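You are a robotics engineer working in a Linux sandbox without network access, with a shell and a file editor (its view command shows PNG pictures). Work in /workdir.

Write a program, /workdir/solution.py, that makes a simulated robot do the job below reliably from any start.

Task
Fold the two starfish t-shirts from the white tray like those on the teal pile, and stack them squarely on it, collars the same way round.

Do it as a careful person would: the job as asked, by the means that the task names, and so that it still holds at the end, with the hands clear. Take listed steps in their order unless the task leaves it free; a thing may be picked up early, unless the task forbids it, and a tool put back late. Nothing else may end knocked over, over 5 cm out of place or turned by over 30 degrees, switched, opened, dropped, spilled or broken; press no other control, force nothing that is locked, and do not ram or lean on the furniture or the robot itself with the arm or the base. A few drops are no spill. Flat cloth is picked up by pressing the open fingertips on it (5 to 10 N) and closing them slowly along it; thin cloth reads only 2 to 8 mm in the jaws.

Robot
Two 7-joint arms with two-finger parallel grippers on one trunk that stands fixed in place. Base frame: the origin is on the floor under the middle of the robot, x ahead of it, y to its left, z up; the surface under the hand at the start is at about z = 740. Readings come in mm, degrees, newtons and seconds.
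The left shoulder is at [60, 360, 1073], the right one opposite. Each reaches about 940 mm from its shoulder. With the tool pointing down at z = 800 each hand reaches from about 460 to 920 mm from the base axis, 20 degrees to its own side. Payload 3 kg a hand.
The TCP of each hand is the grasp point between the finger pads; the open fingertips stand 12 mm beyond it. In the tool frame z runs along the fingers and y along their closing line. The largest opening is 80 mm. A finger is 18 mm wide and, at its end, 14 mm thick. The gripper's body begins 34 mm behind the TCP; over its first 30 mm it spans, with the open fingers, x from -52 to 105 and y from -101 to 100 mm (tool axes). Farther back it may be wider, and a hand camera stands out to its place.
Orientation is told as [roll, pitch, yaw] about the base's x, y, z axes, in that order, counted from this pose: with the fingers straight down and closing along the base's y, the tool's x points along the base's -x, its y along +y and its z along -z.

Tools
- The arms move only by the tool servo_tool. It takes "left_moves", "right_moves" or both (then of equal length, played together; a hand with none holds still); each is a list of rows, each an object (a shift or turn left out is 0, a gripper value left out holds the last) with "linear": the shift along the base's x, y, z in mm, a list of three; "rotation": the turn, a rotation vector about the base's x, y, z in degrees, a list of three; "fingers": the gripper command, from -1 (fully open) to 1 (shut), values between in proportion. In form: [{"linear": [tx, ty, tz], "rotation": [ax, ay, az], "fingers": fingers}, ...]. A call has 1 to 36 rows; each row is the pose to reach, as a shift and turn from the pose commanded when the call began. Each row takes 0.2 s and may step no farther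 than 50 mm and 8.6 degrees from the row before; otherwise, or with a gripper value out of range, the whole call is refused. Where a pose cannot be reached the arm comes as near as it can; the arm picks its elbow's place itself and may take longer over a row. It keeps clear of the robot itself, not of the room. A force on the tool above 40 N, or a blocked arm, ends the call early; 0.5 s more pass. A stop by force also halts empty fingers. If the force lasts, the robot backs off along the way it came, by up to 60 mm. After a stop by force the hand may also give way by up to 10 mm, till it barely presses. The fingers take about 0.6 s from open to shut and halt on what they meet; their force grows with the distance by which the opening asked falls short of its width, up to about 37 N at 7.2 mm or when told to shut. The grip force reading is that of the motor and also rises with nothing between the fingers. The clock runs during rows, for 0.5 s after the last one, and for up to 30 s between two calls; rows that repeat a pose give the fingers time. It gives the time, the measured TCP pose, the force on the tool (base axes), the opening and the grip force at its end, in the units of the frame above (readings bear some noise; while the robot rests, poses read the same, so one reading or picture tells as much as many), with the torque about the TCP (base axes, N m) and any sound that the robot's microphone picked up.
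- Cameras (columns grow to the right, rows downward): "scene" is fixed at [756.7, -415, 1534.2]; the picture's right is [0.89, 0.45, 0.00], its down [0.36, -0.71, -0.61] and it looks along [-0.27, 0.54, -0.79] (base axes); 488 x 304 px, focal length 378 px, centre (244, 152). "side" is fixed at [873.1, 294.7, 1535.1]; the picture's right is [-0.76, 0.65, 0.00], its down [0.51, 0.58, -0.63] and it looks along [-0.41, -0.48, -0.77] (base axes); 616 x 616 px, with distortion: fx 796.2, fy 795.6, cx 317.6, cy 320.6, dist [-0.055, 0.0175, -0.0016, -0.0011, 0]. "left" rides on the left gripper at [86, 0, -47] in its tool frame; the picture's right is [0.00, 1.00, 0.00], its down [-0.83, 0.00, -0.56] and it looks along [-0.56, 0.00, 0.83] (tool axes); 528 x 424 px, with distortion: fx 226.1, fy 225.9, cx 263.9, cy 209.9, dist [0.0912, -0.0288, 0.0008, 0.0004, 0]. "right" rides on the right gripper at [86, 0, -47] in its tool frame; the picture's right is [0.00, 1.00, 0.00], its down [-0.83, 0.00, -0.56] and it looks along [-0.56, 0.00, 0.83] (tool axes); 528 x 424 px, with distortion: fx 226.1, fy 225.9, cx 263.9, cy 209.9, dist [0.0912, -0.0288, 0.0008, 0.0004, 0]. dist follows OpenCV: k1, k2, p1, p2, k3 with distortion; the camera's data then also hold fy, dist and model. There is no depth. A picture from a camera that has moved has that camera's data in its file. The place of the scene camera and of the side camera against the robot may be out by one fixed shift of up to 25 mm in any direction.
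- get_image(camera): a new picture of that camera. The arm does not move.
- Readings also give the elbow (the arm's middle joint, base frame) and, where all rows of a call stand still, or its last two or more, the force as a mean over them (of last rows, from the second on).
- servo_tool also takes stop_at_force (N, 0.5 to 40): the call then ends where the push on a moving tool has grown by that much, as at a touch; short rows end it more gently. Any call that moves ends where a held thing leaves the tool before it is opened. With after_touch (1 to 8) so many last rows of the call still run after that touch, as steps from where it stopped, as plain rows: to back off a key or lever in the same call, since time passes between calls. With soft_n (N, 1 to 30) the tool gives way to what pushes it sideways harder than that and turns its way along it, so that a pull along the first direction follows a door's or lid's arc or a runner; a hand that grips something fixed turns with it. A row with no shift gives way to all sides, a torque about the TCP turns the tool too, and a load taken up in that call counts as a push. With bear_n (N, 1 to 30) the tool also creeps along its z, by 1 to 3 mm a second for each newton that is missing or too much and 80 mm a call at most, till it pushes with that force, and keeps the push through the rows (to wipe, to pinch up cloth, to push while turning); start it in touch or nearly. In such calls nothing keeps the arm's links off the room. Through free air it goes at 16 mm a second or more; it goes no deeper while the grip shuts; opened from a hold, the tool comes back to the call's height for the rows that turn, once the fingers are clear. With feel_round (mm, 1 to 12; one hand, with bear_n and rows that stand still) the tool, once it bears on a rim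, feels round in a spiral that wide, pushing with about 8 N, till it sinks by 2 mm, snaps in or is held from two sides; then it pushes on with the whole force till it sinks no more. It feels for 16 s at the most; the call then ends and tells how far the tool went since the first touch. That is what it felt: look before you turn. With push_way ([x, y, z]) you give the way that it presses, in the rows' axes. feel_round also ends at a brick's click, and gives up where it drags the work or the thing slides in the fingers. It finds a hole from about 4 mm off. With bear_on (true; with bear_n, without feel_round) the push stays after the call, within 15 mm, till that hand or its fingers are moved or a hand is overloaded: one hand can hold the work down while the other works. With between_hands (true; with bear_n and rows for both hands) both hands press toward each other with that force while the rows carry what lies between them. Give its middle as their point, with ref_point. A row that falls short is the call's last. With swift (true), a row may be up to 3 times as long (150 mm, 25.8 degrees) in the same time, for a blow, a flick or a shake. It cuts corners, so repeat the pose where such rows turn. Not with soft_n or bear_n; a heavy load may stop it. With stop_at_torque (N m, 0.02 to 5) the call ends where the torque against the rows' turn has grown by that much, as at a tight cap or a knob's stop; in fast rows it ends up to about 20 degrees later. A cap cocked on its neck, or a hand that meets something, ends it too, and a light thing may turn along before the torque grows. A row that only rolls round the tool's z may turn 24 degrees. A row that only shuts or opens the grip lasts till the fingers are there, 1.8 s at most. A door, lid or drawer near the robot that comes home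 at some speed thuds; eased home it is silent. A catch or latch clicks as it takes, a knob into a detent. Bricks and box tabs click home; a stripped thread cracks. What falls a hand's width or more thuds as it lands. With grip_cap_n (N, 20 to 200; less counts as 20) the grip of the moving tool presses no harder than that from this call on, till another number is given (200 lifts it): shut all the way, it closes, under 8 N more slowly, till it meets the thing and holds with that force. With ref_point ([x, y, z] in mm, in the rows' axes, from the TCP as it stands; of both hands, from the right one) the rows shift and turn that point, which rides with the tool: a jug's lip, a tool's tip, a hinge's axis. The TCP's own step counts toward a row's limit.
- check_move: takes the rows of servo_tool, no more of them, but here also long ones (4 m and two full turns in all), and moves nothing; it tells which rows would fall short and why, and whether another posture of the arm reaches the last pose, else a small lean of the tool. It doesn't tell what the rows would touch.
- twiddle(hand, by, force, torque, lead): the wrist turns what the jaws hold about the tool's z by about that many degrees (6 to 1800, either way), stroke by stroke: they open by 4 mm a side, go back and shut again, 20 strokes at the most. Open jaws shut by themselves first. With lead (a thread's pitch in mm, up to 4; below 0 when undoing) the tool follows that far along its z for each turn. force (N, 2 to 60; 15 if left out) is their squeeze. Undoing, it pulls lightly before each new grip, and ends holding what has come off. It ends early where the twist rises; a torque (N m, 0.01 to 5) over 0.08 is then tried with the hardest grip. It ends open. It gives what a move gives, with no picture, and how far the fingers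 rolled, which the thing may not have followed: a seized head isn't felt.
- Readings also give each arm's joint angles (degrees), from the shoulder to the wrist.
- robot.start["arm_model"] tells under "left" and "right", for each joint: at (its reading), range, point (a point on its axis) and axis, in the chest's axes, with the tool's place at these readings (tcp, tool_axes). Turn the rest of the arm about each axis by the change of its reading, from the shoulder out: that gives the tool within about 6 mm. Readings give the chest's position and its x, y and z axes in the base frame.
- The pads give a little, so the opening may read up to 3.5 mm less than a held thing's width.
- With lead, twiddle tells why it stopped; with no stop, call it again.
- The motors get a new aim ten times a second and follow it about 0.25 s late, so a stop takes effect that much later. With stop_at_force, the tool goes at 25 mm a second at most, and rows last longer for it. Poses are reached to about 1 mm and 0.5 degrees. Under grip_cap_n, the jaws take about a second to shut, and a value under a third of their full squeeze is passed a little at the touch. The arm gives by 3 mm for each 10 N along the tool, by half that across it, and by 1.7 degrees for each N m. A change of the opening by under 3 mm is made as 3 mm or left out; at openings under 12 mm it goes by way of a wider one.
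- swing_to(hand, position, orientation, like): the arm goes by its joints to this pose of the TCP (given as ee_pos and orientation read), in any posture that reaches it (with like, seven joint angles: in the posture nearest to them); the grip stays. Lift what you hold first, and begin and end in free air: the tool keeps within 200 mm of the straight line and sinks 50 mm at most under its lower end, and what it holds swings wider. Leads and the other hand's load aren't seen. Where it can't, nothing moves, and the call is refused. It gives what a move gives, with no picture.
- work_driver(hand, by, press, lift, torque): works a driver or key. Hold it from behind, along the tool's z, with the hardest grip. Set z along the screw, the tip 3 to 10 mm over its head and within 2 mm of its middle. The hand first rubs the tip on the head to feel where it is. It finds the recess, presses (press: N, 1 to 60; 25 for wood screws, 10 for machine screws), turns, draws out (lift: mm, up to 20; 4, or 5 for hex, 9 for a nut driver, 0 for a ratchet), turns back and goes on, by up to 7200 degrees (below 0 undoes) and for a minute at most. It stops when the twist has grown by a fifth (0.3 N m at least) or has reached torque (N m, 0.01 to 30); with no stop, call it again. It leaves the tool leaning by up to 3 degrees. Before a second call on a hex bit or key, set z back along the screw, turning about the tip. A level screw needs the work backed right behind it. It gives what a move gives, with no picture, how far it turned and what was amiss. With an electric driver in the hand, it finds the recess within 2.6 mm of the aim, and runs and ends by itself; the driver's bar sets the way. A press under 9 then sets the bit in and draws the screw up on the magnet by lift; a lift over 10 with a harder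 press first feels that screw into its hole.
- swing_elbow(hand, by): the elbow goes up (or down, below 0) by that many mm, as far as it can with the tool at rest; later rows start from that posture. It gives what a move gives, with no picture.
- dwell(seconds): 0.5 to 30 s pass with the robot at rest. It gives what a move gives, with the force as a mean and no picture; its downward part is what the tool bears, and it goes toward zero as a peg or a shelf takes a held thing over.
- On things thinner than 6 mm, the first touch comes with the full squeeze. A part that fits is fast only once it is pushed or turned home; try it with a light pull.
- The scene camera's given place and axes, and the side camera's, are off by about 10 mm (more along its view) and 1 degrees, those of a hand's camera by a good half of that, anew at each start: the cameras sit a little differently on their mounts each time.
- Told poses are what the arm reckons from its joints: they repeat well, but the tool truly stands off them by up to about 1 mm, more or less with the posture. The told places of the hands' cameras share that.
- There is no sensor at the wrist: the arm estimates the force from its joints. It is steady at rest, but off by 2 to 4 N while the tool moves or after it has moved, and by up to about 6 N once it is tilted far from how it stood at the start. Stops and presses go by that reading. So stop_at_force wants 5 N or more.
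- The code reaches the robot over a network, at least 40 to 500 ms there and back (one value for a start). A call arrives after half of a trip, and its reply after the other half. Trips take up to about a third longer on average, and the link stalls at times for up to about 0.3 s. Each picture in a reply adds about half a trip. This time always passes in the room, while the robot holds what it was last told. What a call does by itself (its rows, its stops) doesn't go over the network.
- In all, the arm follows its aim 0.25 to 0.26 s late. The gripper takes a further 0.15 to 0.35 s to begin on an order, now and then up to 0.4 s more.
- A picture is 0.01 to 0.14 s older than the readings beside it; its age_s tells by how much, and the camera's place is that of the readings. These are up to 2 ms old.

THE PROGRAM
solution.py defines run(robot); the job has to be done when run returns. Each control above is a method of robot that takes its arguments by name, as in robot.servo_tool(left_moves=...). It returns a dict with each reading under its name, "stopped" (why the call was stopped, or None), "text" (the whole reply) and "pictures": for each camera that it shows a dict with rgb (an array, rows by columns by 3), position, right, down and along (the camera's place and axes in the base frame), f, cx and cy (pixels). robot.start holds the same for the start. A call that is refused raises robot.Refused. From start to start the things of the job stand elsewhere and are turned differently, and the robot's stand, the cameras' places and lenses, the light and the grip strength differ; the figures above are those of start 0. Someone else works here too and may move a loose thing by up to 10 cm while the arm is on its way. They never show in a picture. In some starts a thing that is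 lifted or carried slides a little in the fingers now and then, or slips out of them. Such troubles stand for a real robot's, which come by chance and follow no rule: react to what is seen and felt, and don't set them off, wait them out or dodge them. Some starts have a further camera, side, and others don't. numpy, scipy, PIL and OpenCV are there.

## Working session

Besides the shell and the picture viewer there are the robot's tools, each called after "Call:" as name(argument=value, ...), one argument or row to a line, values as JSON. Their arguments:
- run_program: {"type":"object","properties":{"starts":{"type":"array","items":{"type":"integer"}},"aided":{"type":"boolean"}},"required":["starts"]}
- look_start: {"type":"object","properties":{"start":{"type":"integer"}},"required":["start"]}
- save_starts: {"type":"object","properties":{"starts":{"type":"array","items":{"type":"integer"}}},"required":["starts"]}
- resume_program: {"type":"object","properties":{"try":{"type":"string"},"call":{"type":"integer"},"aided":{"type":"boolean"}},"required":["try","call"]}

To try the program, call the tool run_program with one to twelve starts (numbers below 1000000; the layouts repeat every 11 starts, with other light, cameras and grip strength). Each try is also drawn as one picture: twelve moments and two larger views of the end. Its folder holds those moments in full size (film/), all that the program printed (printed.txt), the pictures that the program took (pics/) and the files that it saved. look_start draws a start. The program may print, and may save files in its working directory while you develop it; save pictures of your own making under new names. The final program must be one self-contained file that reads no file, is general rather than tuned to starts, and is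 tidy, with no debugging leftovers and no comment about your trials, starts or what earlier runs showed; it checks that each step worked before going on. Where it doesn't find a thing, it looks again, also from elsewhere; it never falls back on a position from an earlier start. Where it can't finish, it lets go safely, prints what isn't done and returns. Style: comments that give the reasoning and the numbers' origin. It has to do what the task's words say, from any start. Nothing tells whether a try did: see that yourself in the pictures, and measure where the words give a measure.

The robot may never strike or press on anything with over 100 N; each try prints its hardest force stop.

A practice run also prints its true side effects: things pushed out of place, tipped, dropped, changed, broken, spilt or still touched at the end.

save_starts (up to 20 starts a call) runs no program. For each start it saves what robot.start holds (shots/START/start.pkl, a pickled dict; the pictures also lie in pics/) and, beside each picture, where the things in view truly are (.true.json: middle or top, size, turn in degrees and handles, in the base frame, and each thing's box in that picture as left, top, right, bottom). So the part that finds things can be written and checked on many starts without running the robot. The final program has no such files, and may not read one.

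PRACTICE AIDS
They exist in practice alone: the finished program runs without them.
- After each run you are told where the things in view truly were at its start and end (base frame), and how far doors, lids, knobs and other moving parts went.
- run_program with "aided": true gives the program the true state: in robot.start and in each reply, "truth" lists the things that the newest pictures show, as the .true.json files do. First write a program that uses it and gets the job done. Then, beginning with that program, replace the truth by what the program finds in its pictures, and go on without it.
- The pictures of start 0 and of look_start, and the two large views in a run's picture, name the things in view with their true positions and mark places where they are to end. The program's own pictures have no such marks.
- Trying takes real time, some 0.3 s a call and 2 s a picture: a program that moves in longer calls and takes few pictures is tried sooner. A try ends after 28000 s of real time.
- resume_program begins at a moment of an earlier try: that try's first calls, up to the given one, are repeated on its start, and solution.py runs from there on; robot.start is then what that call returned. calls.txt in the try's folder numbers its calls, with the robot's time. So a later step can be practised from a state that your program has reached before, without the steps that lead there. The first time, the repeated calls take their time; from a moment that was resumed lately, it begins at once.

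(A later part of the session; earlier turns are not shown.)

View /workdir/tmp/a.png

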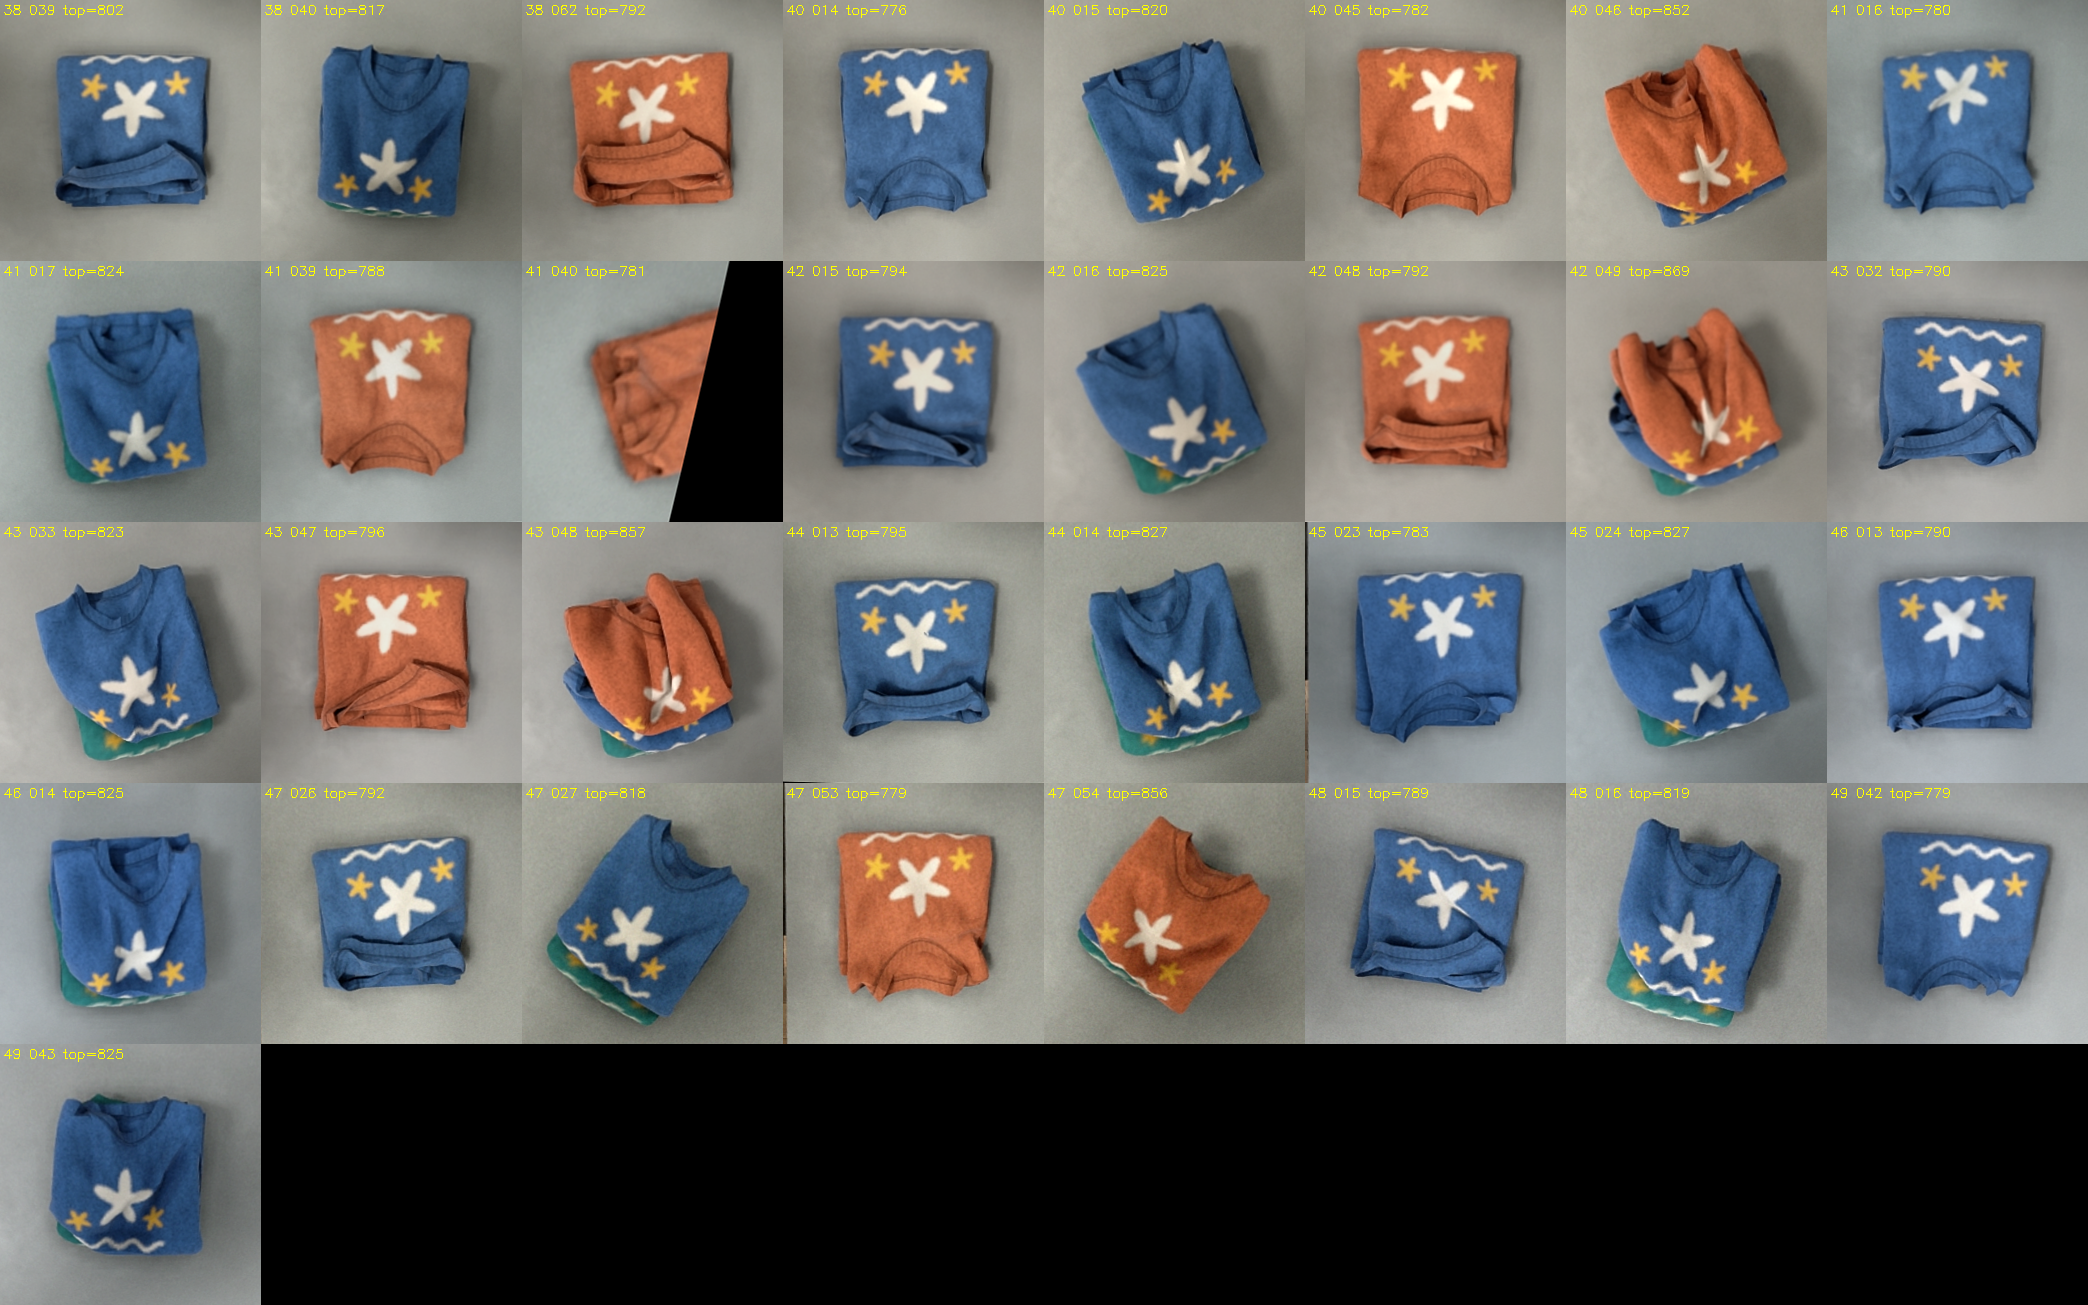

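```bash
cd /workdir; ls; wc -l src/*.py dev/*.py; cat src/p0.py src/p1.py
```

```text
__pycache__
dev
pics
runs
shots
solution.py
src
start0
tmp
    64 src/p0.py
   186 src/p1.py
   140 src/p2.py
   224 src/p3.py
   461 src/p4.py
    43 dev/base.py
    19 dev/dbg.py
    91 dev/exp1.py
    20 dev/exp10.py
    28 dev/exp11.py
    57 dev/exp2.py
    91 dev/exp3.py
    91 dev/exp4.py
    19 dev/exp5.py
    25 dev/exp6.py
    25 dev/exp7.py
    22 dev/exp8.py
    30 dev/exp9.py
    20 dev/fit1.py
    24 dev/kin.py
   126 dev/lib1.py
    44 dev/lib2.py
    59 dev/mock.py
    16 dev/mont.py
   119 dev/trace.py
    28 dev/vis.py
     7 dev/w1.py
    26 dev/w2.py
    48 dev/w3.py
    27 dev/w4.py
    11 dev/w5.py
  2191 total
"""Fold the two starfish T-shirts and stack them on the teal pile.

Plan: the tray stands where both arms reach, so it is slid aside and put back last.
Each shirt is shaken out, laid face down by its shoulders, folded at both sides and
then collar over hem. Only the right arm reaches the pile, and a packet that hangs
from one pinch creases, so the packet is drawn over the table and up onto the pile.

Lengths are in mm and angles in degrees, in the base frame.
"""
import cv2
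import numpy as np
from scipy import ndimage
from scipy.optimize import minimize
from scipy.spatial.distance import cdist
from scipy.spatial.transform import Rotation

TABLE = 740.0
HANDS = ("left", "right")


class Setback(Exception):
    """A step didn't work; looking again and redoing it may help."""


class Stuck(Exception):
    """Redoing the step won't help."""


def unit(v):
    v = np.asarray(v, float)
    return v / max(np.linalg.norm(v), 1e-9)


def way(angle):
    """The level unit vector with this heading."""
    return np.array([np.cos(np.radians(angle)), np.sin(np.radians(angle))])


def heading(v):
    return float(np.degrees(np.arctan2(v[1], v[0])))


def wrap(angle, period=360.0):
    return (angle + period / 2) % period - period / 2


def distance(a, b):
    return float(np.linalg.norm(np.asarray(a, float) - b))


class Frame:
    """A frame on the table: coordinates are (across, to the left; along, the heading)."""

    def __init__(self, origin, angle, scale=1.0):
        self.origin, self.angle, self.scale = np.array(origin, float), wrap(angle), scale
        self.left, self.along = way(angle + 90), way(angle)

    def world(self, points):
        return self.origin + self.scale * np.asarray(points, float) @ np.array([self.left, self.along])

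    def local(self, points):
        return (np.asarray(points, float) - self.origin) @ np.array([self.left, self.along]).T / self.scale


# ---------------------------------------------------------------- seeing

CELL = 2.0  # mm per cell of a top view: about one pixel of a hand camera 450 mm up
CORNER, EXTENT = np.array([200.0, -1400.0]), np.array([840.0, 1900.0])  # both tables
TRAY_SIZE, TRAY_RIM = np.array([185.0, 356.0]), TABLE + 45  # between the middles of its walls


def project(picture, points):
    """Pixels of base-frame points (OpenCV's lens model); far outside if not in view."""
    x, y, depth = np.moveaxis((points - picture["position"]) @ picture["axes"].T, -1, 0)
    x, y = x / np.maximum(depth, 1e-3), y / np.maximum(depth, 1e-3)
    k1, k2, p1, p2, k3 = picture.get("dist", np.zeros(5))
    r2 = np.minimum(x * x + y * y, 2.6)  # beyond the picture's corners the polynomial turns back
    gain = 1 + k1 * r2 + k2 * r2 ** 2 + k3 * r2 ** 3
    u = x * gain + 2 * p1 * x * y + p2 * (r2 + 2 * x * x)
    v = y * gain + p1 * (r2 + 2 * y * y) + 2 * p2 * x * y
    pixels = [picture["f"] * u + picture["cx"], picture.get("fy", picture["f"]) * v + picture["cy"]]
    return np.clip(np.stack(pixels, -1), -1e4, 1e4).astype(np.float32)


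def disc(radius):
    size = 2 * round(radius / CELL) + 1
    return cv2.getStructuringElement(cv2.MORPH_ELLIPSE, (size, size))


class TopView:
    """A picture redrawn as a map of the level plane at one height, with the table as white."""

    def __init__(self, picture, height):
        x, y = np.meshgrid(*[np.arange(c, c + e, CELL) for c, e in zip(CORNER, EXTENT)], indexing="ij")
        self.y = y
        pixels = project(picture, np.stack([x, y, np.full_like(x, height)], -1))
        rows, columns = picture["rgb"].shape[:2]
        self.seen = ((pixels > 2) & (pixels < [columns - 3, rows - 3])).all(-1)
        # The offset keeps the colour ratios of dark, grainy pixels near grey.
        rgb = cv2.remap(picture["rgb"], pixels, None, cv2.INTER_LINEAR).astype(np.float32) + 4
        grey = self.seen & (rgb.max(-1) < 1.25 * rgb.min(-1)) & (rgb.min(-1) > 50)
        self.rgb = rgb / (np.median(rgb[grey], axis=0) if grey.any() else 128.0)

    def mask(self, colour):
        """Each threshold lies about midway between the thing's ratio and its nearest rival's."""
        r, g, b = np.moveaxis(self.rgb, -1, 0)
        return self.seen & {
            "blue": (b > 1.45 * r) & (b > 1.2 * g) & (b > 0.2),
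            "orange": (r > 1.6 * g) & (r > 2 * b) & (r > 0.3),
            "teal": (g > 1.4 * r) & (g > 0.92 * b) & (g > 0.2),
            "wood": (r > 1.25 * b) & (r < 1.45 * g) & (r > 0.6),
        }[colour]

    def patch(self, colour, y_max, convex=False):
        """The largest patch of this colour to the right of y_max, or None.

        A folded shirt is taken as convex, since its print reaches to its very edge.
        """
        dyed = self.mask(colour) & (self.y < y_max)
        whole = cv2.morphologyEx(ndimage.median_filter(dyed.astype(np.uint8), 3), cv2.MORPH_CLOSE, disc(6))
        labels, count = ndimage.label(ndimage.binary_fill_holes(whole))
        sizes = np.bincount(labels.ravel(), minlength=2)[1:]
        if sizes.max() * CELL ** 2 < 4000:  # a fifth of a crumpled shirt
            return None
        mask = (labels == 1 + sizes.argmax()).astype(np.uint8)
        if convex:
            cv2.fillConvexPoly(mask, cv2.convexHull(cv2.findNonZero(mask)), 1)
        inner, mask = cv2.erode(mask, disc(12 if convex else 4)) > 0, mask > 0
        # Unlike table that shows through a hole, the white and yellow print is bright in green.
        printed = inner & ~dyed & (self.rgb[..., 1] > 1.4 * np.median(self.rgb[..., 1][mask]))
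        return Patch(mask, printed, cut_off=(ndimage.binary_dilation(mask, iterations=2) & ~self.seen).any())

    def table_edge(self):
        """The y at which the grey table ends and the wooden one begins, or None."""
        band = slice(*((np.array([400, 750]) - CORNER[0]) / CELL).astype(int))
        wooden = np.flatnonzero(self.mask("wood")[band].mean(0) > 0.5)
        return self.y[0, wooden[0]] - 15 if len(wooden) > 10 else None  # a 15 mm gap parts them

    def tray(self, y_max):
        """The tray's frame or None, from its rim: a thin bright line in a view of the rim's height."""
        light = np.log(self.rgb.min(-1))
        ridge = np.clip(cv2.GaussianBlur(light, (0, 0), 0.8) - cv2.GaussianBlur(light, (0, 0), 3), 0, 0.1)
        cloth = cv2.dilate((self.mask("blue") | self.mask("orange")).astype(np.uint8), disc(8)) > 0
        ridge *= ndimage.binary_erosion(self.seen, iterations=8) & (self.y < y_max) & ~cloth & ~self.mask("wood")
        corners = np.array([(1, 1), (-1, 1), (-1, -1), (1, -1), (1, 1)]) * TRAY_SIZE / 2
        rim = np.array([np.linspace(a, b, 60)[5:-5] for a, b in zip(corners, corners[1:])])
        coarse = cv2.resize(cv2.dilate(ridge, disc(2)), None, fx=0.5, fy=0.5, interpolation=cv2.INTER_AREA)
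        guesses = []
        for angle in range(-90, 90, 2):
            stencil = np.zeros((111, 111), np.float32)
            i, j = np.rint(Frame((0, 0), angle).world(rim) / (2 * CELL) + 55).astype(int).reshape(-1, 2).T
            np.add.at(stencil, (i, j), 1)
            score = cv2.filter2D(coarse, -1, stencil, borderType=cv2.BORDER_CONSTANT)
            cell = np.array(np.unravel_index(score.argmax(), score.shape))
            guesses.append((score.max(), *(CORNER + (2 * cell + 0.5) * CELL), angle))
        smooth = cv2.GaussianBlur(ridge, (0, 0), 1)

        def sides(x):
            cells = (Frame(x[:2], x[2], x[3] / 100).world(rim) - CORNER) / CELL
            return ndimage.map_coordinates(smooth, np.moveaxis(cells, -1, 0), order=1).mean(-1)

        x, y, angle = max(guesses)[1:]
        fits = [climb(lambda x: sides(x).sum(), (*Frame((x, y), angle).world((0, along)), angle, percent), (3, 3, 1, 1))
                for along in (-7, 0, 7) for percent in (98, 102)]
        best = max(fits, key=lambda x: sides(x).sum())
        if np.sort(sides(best))[1] < 0.02:  # any long edge scores on one side; only the tray does on three
            return None
        return Frame(best[:2], wrap(best[2] + 45, 180) - 45, best[3] / 100)  # it is only ever turned to the right


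def climb(score, start, steps):
    """The nearest maximum of a score."""
    start = np.array(start, float)
    simplex = np.vstack([start, start + np.diag(steps)])
    options = dict(initial_simplex=simplex, xatol=0.3, fatol=1e-3, maxfev=300)
    return minimize(lambda x: -score(x), start, method="Nelder-Mead", options=options).x


class Patch:
    """A garment's silhouette on the table."""

    def __init__(self, mask, printed, cut_off):
        self.cut_off = cut_off
        self.points = CORNER + CELL * np.argwhere(mask)
        self.print_points = CORNER + CELL * np.argwhere(printed)
        self.middle = self.points.mean(0)
        self.area = len(self.points) * CELL ** 2
        inside, outside = (cv2.distanceTransform(m.astype(np.uint8), cv2.DIST_L2, 5) for m in (mask, ~mask))
        self._depth = CELL * np.where(mask, inside - 0.5, 0.5 - outside)

    def depth(self, points):
        """How far inside the outline points lie; negative outside."""
        cells = (np.asarray(points, float) - CORNER) / CELL
        flat = ndimage.map_coordinates(self._depth, cells.reshape(-1, 2).T, order=1, mode="nearest")
        return flat.reshape(cells.shape[:-1])

    def inset(self, point, depth):
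        """The point that lies so deep inside and nearest to the given one."""
        deep = self.points[np.abs(self.depth(self.points) - depth) < CELL]
        if len(deep) == 0:
            return self.middle
        return deep[np.linalg.norm(deep - point, axis=1).argmin()]

    def tip(self, direction, around=None):
        """A pinch at the end that sticks out farthest this way: its place and its way inward."""
        points = self.points
        if around is not None:
            points = points[np.linalg.norm(points - self.inset(around, 10), axis=1) < 50]
        reach = points @ direction
        end = points[reach > reach.max() - 5].mean(0)
        near = self.points[np.linalg.norm(self.points - end, axis=1) < 50]
        inward = unit(near.mean(0) - end)
        return self.inset(end + 18 * inward, 13), inward

    def sides(self, frame, places):
        """The right and the left side, across this frame, at each of these places along it."""
        x, y = frame.local(self.points).T
        bands = [x[np.abs(y - place) < 5] for place in places]
        return np.array([(band.min(), band.max()) if len(band) else (0, 0) for band in bands])

    def ends(self, frame, places):
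        """The near and the far end, along this frame, at each of these places across it."""
        return -self.sides(Frame(frame.origin, frame.angle + 90), places)[:, ::-1]

    def midline(self, frame, places):
        """The frame, moved to the line midway between the two sides: they need not be parallel."""
        slope, offset = np.polyfit(places, self.sides(frame, places).mean(1), 1)
        return Frame(frame.world((offset, 0)), frame.angle + np.degrees(np.arctan(slope)))


class Packet:
    """A folded shirt, print up. Its frame is at its middle and heads toward the collar."""

    def __init__(self, patch):
        # The starfish lies toward the folded edge, which tells the collar's end of the box.
        self.printed = len(patch.print_points) * CELL ** 2 > 1000
        toward_collar = heading(patch.middle - patch.print_points.mean(0)) if self.printed else 0.0
        box_angle = cv2.minAreaRect(patch.points.astype(np.float32))[2]
        frame = Frame(patch.middle, toward_collar + wrap(box_angle - toward_collar, 90))
        cuts = np.linspace(*np.percentile(frame.local(patch.points)[:, 1], [12, 75]), 9)
        frame = patch.midline(frame, cuts)
        x, y = frame.local(patch.points).T
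        fold = np.median(patch.ends(frame, np.linspace(-0.3, 0.3, 7) * np.ptp(x))[:, 0])
        collar = np.percentile(y, 99.7)
        self.frame = Frame(frame.world((0, (fold + collar) / 2)), frame.angle)
        self.width, self.length = np.median(np.ptp(patch.sides(frame, cuts), axis=1)) + CELL, collar - fold + CELL
        self.fill = patch.area / (self.width * self.length)
        self.overhang = np.abs(x).max() - self.width / 2
```

```bash
cd /workdir; cat src/p2.py src/p3.py
```

```text
# ---------------------------------------------------------------- the shirt's pattern

# Half the outline of a shirt lying flat, as (across, up from the hem): hem, armpit, cuff,
# sleeve tip, top of the sleeve, neck and collar.
HALF_OUTLINE = np.array([(145, 0), (145, 224), (186, 219), (227, 290), (155, 339), (58, 373), (46, 383), (15, 370)], float)
OUTLINE = np.vstack([HALF_OUTLINE, HALF_OUTLINE[::-1] * (-1, 1)])
CENTRE, STARFISH = np.array([0.0, 206.0]), np.array([0.0, 240.0])
# Where the left ones are pinched: 15 mm inside, so that both panels come between the fingers.
PINCH_AT = {"shoulder": (135, 330), "hem": (130, 16), "sleeve": (207, 285)}
CORNER_WAY = {"hem": (1, -1), "sleeve": (1, 0.3)}
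EDGE_POINTS = np.vstack([np.linspace(a, b, int(distance(a, b) / 6) + 1, endpoint=False)
                         for a, b in zip(OUTLINE, np.roll(OUTLINE, -1, 0))])


def landmark(name, side):
    return np.array(PINCH_AT[name], float) * (side, 1)


class Fold:
    """A straight crease in the pattern: what lies beyond it is turned over."""

    def __init__(self, angle=0.0, offset=400.0):  # by default, no crease
        self.angle, self.offset, self.normal = angle, offset, way(angle)

    def beyond(self, points):
        return (points - CENTRE) @ self.normal - self.offset

    def apply(self, points):
        return points - 2 * np.maximum(self.beyond(points), 0)[..., None] * self.normal

    def parts(self):
        """Outlines of the part that stays and of the part that is turned over."""
        over = self.beyond(EDGE_POINTS) > 0
        return EDGE_POINTS[~over], self.apply(EDGE_POINTS[over])


def drawn(polygons, middle, cell, size):
    image = np.zeros((size, size), np.uint8)
    for polygon in polygons:
        if len(polygon) > 2:
            corners = ((polygon - middle) / cell + (size - 1) / 2)[:, ::-1]
            cv2.fillPoly(image, [np.rint(corners * 16).astype(np.int32)], 1, shift=4)
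    return image


def grid(cell, size):
    return (np.moveaxis(np.indices((size, size)), 0, -1) - (size - 1) / 2) * cell


class Lie:
    """How a shirt lies: the pattern in a frame, with at most one crease. Ripples shrink it a little."""

    def __init__(self, patch, frame, fold):
        self.patch, self.frame, self.fold = patch, frame, fold
        self.creased = fold.beyond(OUTLINE).max() > 0
        model = drawn(fold.parts(), CENTRE, 5, 132) > 0
        # Drawing widens the model by half a cell, so the silhouette is widened alike.
        real = patch.depth(frame.world(CENTRE + grid(5, 132))) > -2.5
        self.overlap = (model & real).sum() / max((model | real).sum(), patch.area / (5 * frame.scale) ** 2)
        # Shrinking or a crease will always fit a little better, so each has to earn its place.
        self.merit = self.overlap - 5 * (frame.scale - 0.99) ** 2 - 0.02 * self.creased

    def refined(self):
        """The best fit near this one."""
        def lie(x):
            origin = x[:2] - Frame((0, 0), x[2], x[3] / 100).world(CENTRE)
            return Lie(self.patch, Frame(origin, x[2], x[3] / 100), Fold(*x[4:]))

        start = [*self.frame.world(CENTRE), self.frame.angle, 100 * self.frame.scale]
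        start += [self.fold.angle, self.fold.offset] * int(self.creased)
        return lie(climb(lambda x: lie(x).merit, start, (10, 10, 4, -3, 4, 10)[:len(start)]))

    def place(self, point):
        return self.frame.world(self.fold.apply(np.asarray(point, float)))

    def stray(self, around, radius):
        """How far the real outline strays from the pattern's around a point of the pattern."""
        near = EDGE_POINTS[np.linalg.norm(EDGE_POINTS - around, axis=1) < radius]
        return np.percentile(np.abs(self.patch.depth(self.place(near))), 80)

    def pinch_point(self, name, side):
        """Where to take this corner. A hem or a sleeve is taken at the real corner nearby."""
        point = landmark(name, side)
        if name == "shoulder":
            return self.patch.inset(self.place(point), 15)
        outward = self.place(point + 5 * unit(CORNER_WAY[name]) * (side, 1)) - self.place(point)
        return self.patch.tip(unit(outward), self.place(point))[0]

    def exposure(self, name, side):
        """2 if this corner lies free, 1 if it is on the outline but overlaps the rest, else 0."""
        point = landmark(name, side)
        # A shoulder will do with its sleeve tucked in, so it is judged toward the neck.
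        # Where the whole shirt lies open, a corner that is drawn out or tucked in can't be mistaken.
        if self.stray(point - (30 * side, -10) if name == "shoulder" else point, 42) > (18 if self.creased else 30):
            return 0
        other = self.fold.parts()[int(self.fold.beyond(point) < 0)].astype(np.float32)
        overlaps = len(other) > 2 and cv2.pointPolygonTest(other, tuple(self.fold.apply(point)), True) > -12
        return 1 if overlaps else 2

    def is_flat(self):
        """Whether the outline is the pattern's all round. A puckered sleeve does least harm."""
        limits = [((50, 375), 25, 13), (PINCH_AT["shoulder"], 60, 15), (PINCH_AT["hem"], 60, 11), (PINCH_AT["sleeve"], 60, 21)]
        return self.overlap > 0.95 and all(self.stray((side * across, along), radius) < limit
                                           for (across, along), radius, limit in limits for side in (1, -1))

    def print_up(self):
        """Whether the part that isn't turned over lies print up. Creased shapes may hide the print."""
        near = np.linalg.norm(self.patch.print_points - self.place(STARFISH), axis=1) < 90
        showing = near.sum() * CELL ** 2 > 150
        return showing != (self.fold.beyond(STARFISH) > 0)


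class Matcher:
    """Finds how a shirt lies by comparing its silhouette with every once-folded pattern."""

    def __init__(self):
        # Creases that turn over more than half are the same shapes seen from the other side.
        folds = [Fold(a, o) for a in range(0, 360, 6) for o in range(0, 250, 14)]
        self.folds = [Fold()] + [f for f in folds if f.beyond(OUTLINE).max() > 25]
        self.middles = [CENTRE + grid(10, 66)[drawn(f.parts(), CENTRE, 10, 66) > 0].mean(0) for f in self.folds]
        self.shapes = np.array([drawn(f.parts(), m, 10, 60).ravel() for f, m in zip(self.folds, self.middles)], np.float32)

    def match(self, patch):
        # With the centroids laid together, only the turn and the crease are left to try.
        angles, scale = np.arange(0, 360, 5), 0.97
        real = [patch.depth(Frame(patch.middle, a, scale).world(grid(10, 60))).ravel() > -5 for a in angles]
        real = np.array(real, np.float32)
        common = self.shapes @ real.T
        overlap = common / (self.shapes.sum(1)[:, None] + real.sum(1) - common)
        guesses = [(0, overlap[0].argmax())]
        for _ in range(6):
            guesses.append(np.unravel_index(overlap.argmax(), overlap.shape))
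            overlap[:, np.abs(wrap(angles - angles[guesses[-1][1]])) < 18] = 0
        lies = []
        for k, a in guesses:
            origin = patch.middle - Frame((0, 0), angles[a], scale).world(self.middles[k])
            lies.append(Lie(patch, Frame(origin, angles[a], scale), self.folds[k]).refined())
        return max(lies, key=lambda lie: lie.merit)


# ---------------------------------------------------------------- the arms

SHOULDER = {"left": np.array([60.0, 360.0, 1073.0]), "right": np.array([60.0, -360.0, 1073.0])}
STRAIGHT_DOWN = Rotation.from_matrix(np.diag([-1.0, 1.0, -1.0]))
CAMERA = np.array([86.0, 0.0, -47.0])  # in the tool frame
BRISK, SWIFT = 45, 110  # mm a row; the limits are 50, and 150 for swift rows
HOVER = TABLE + 95


def pose(point, z, yaw, tilt=(0, 0)):
    """A hand's pose as one vector. The tilt points where the fingertips lean; its length is the angle."""
    return np.array([*point, z, yaw, *tilt], float)


def at_height(stance, z):
    """A stance is a dict with the pose of one hand or of both."""
    return {hand: pose(p[:2], z, p[3], p[4:]) for hand, p in stance.items()}


def abreast(left, right, z, line, splay=0):
    """Both hands on a line that heads from the right one to the left one.

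    The jaws close across the line, the cameras face outward, and the bodies lean apart by splay.
    """
    return {"left": pose(left, z, line - 180, -splay * way(line)), "right": pose(right, z, line, splay * way(line))}


def spanning(middle, span, z, line=90, splay=0):
    return abreast(middle + span / 2 * way(line), middle - span / 2 * way(line), z, line, splay)


def line_of(left, right):
    return 90 + wrap(heading(left - right) - 90)


def leaning(tilt):
    return Rotation.from_rotvec([tilt[1], -tilt[0], 0], degrees=True)


def attitude(p):
    return leaning(p[4:]) * Rotation.from_euler("z", p[3], degrees=True) * STRAIGHT_DOWN


def fingertip_depth(hand, p, gap):
    """How far below the TCP the lowest corner of the open fingers is: 12 mm, more if the hand leans."""
    corners = [(x, y, 12) for x in (-9, 9) for y in (-gap / 2 - 14, gap / 2 + 14)]
    return -attitude(within_reach(hand, p)).apply(corners)[:, 2].min()


def camera_over(spot, height, yaw):
    """The pose that holds the right hand's camera over a spot, looking down but for 12 degrees."""
    shoulder = SHOULDER["right"][:2]
    spot = shoulder + min(distance(spot, shoulder), 660) * unit(spot - shoulder)  # the arm's reach up there
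    p = pose(spot, TABLE + height, yaw, -22 * way(yaw))
    p[:3] -= attitude(p).apply(CAMERA)
    return p


def bearing(hand, point):
    return heading(point[:2] - SHOULDER[hand][:2])


def in_roll_range(hand, point, yaw, period=360):
    """The like yaw nearest to the middle of the last joint's range, so that no move winds it up."""
    middle = bearing(hand, point) + (-45 if hand == "left" else 45)
    return middle + wrap(yaw - middle, period)


def flange_and_wrist(hand, position, tilt):
    """From the arm's model: the last joint is 207 mm behind the TCP, the wrist 88 mm beside it."""
    angle = np.radians(np.linalg.norm(tilt))
    fingers = np.array([*np.sin(angle) * unit(tilt), -np.cos(angle)])
    flange = position - 207 * fingers
    outward = flange - SHOULDER[hand]
    return flange, flange - 88 * unit(outward - (outward @ fingers) * fingers)


def within_reach(hand, p):
    """The pose, leaned just enough to bring the wrist 240 to 702 mm from the shoulder."""
    def span(tilt):
        return distance(flange_and_wrist(hand, p[:3], tilt)[1], SHOULDER[hand])

    tilt, step = p[4:], way(bearing(hand, p)) * (1 if span(p[4:]) > 400 else -1)
    for _ in range(70):
        if 240 <= span(tilt) <= 702:
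            break
        tilt = tilt + step
    return pose(p[:2], p[2], p[3], tilt)


def balls(hand, p):
    """Centres and radii of balls that cover an arm with its elbow up (links of 327 and 393 mm)."""
    shoulder = SHOULDER[hand]
    flange, wrist = flange_and_wrist(hand, p[:3], p[4:])
    span, ahead = min(distance(wrist, shoulder), 719), unit(wrist - shoulder)
    foot = (327 ** 2 - 393 ** 2 + span ** 2) / (2 * span)
    elbow = shoulder + foot * ahead + np.sqrt(max(327 ** 2 - foot ** 2, 0)) * unit((0, 0, 1) - ahead[2] * ahead)
    axle = 45 * unit(np.cross(flange - p[:3], flange - wrist))
    tool = p[:3] + attitude(p).apply([(0, 0, -120), (0, -70, -65), (0, 70, -65), (-20, 0, -70), (82, 0, -55)])
    links = [(shoulder, elbow, 85), (elbow, wrist, 75), (wrist - axle, wrist + axle, 70), (flange, tool[0], 55),
             (tool[1], tool[2], 35), (tool[3], tool[4], 32), (p[:3], tool[0], 22)]
    return np.vstack([np.linspace(a, b, 9) for a, b, _ in links]), np.repeat([r for _, _, r in links], 9)


def clearance(rows):
    """The least distance between the two arms over these rows."""
    arms = [(balls("left", row["left"]), balls("right", row["right"])) for row in rows]
    return min((cdist(a, b) - a_radii[:, None] - b_radii).min() for (a, a_radii), (b, b_radii) in arms)


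class Arms:
    """Moves the hands through stances and checks that they got there."""

    def __init__(self, robot):
        self.robot = robot
        self.shut = set()
        self.read(robot.start)

    def read(self, reply):
        self.reply, self.stance = reply, {}
        for hand in HANDS:
            position = np.array(reply[hand + "_ee_pos"], float)
            turn = Rotation.from_euler("xyz", reply[hand + "_orientation"], degrees=True)
            fingers = turn.apply((0, 0, -1))
            tilt = np.degrees(np.arccos(np.clip(-fingers[2], -1, 1))) * unit(fingers[:2])
            yaw = heading((leaning(tilt).inv() * turn).apply((1, 0, 0)))
            self.stance[hand] = pose(position[:2], position[2], in_roll_range(hand, position, yaw), tilt)

    def holds(self, hand):
        return hand in self.shut and self.reply[hand + "_finger_gap"] > 0.7  # empty jaws read 0, cloth 2 or more

    def plan(self, stances, step):
        """Rows for both hands, from where they are through the stances."""
        turn = max(8, step / 5.5)
        now, rows = self.stance, []
        for stance in stances:
            goal = {**now, **stance}
            count = int(max(distance(now[h][:3], goal[h][:3]) for h in HANDS) / step) + 1
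            while True:
                leg = [{h: within_reach(h, now[h] + t * (goal[h] - now[h])) for h in HANDS}
                       for t in np.linspace(0, 1, count + 1)]
                steepest = max((attitude(b[h]) * attitude(a[h]).inv()).magnitude()
                               for a, b in zip(leg, leg[1:]) for h in HANDS)
                if np.degrees(steepest) < turn or count > 60:
                    break
                count = max(count + 1, int(count * np.degrees(steepest) / turn))
            rows, now = rows + leg[1:], goal
        return rows

    def moves(self, rows, hands):
        """Rows in servo_tool's form."""
        def move(here, there):
            turn = attitude(there) * attitude(here).inv()
            return {"linear": (there - here)[:3].tolist(), "rotation": turn.as_rotvec(degrees=True).tolist()}

        return {h + "_moves": [move(self.stance[h], row[h]) for row in rows] for h in hands}

    def call(self, moves, **options):
        """One servo call. True if it ended at the force that it was to stop at."""
        try:
            self.read(self.robot.servo_tool(**moves, **options))
        except self.robot.Refused as refusal:
            raise Setback(f"a move was refused: {refusal}")
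        stopped = self.reply["stopped"]
        if stopped and not ("stop_at_force" in options and "as much as was asked" in stopped):
            raise Setback(stopped)
        for hand in self.shut:
            if not self.holds(hand):
                raise Setback(f"the {hand} hand is empty")
        return bool(stopped)

    def move(self, *stances, step=BRISK, gaps=None, **options):
        """Go through the stances. Gaps, by hand, are set on the way."""
        hands = [h for h in HANDS if any(h in stance for stance in stances)]
        rows = self.plan(stances, step)
        if step > BRISK:
            options["swift"] = True
        for first in range(0, len(rows), 36):
            part = rows[first:first + 36]
            moves = self.moves(part, hands)
            for hand, gap in (gaps or {}).items():
                moves[hand + "_moves"][0]["fingers"] = 1 - gap / 40
            if self.call(moves, **options):
                return
            if max(distance(self.stance[h][:3], part[-1][h][:3]) for h in hands) > 20:
                raise Setback("a hand fell short of its aim")

    def route(self, goal, aside):
        """Stances to the goal that keep the arms apart: together if they can, else in turn."""
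        singly = [{hand: p} for hand, p in goal.items()]
        routes = [[goal], singly, singly[::-1]]
        routes += [[{h: aside[h] for h in hands}] + route for hands in (["right"], ["left"], HANDS) for route in routes]
        # Where they stand close at either end, no route can do better than that.
        wanted = min(60, clearance([self.stance, self.plan([goal], SWIFT)[-1]]) - 3)
        found = []
        for route in routes:
            found.append(clearance(self.plan(route, BRISK)))
            if found[-1] > wanted:
                break
        return routes[int(np.argmax(found))]

    def can(self, stances):
        """Whether both the model of the arms and the robot itself allow this path."""
        rows = self.plan(stances, SWIFT)[:36]
        if clearance(rows) < 0:
            return False
        try:
            return "every row is in reach" in self.robot.check_move(**self.moves(rows, HANDS))["text"]
        except self.robot.Refused:
            return False

    def grip(self, hands, still_rows=0, **options):
        """Shut the jaws in place. Rows that stand still first give bear_n the time to press."""
        self.shut |= set(hands)
        self.call({h + "_moves": [{}] * still_rows + [{"fingers": 1}] for h in hands}, **options)

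    def release(self, hands, gap):
        self.shut -= set(hands)
        self.call({h + "_moves": [{"fingers": 1 - gap / 40}] for h in hands})

    def shifted(self, hands, shift):
        return {h: self.stance[h] + (*shift, 0, 0, 0) for h in hands}
```

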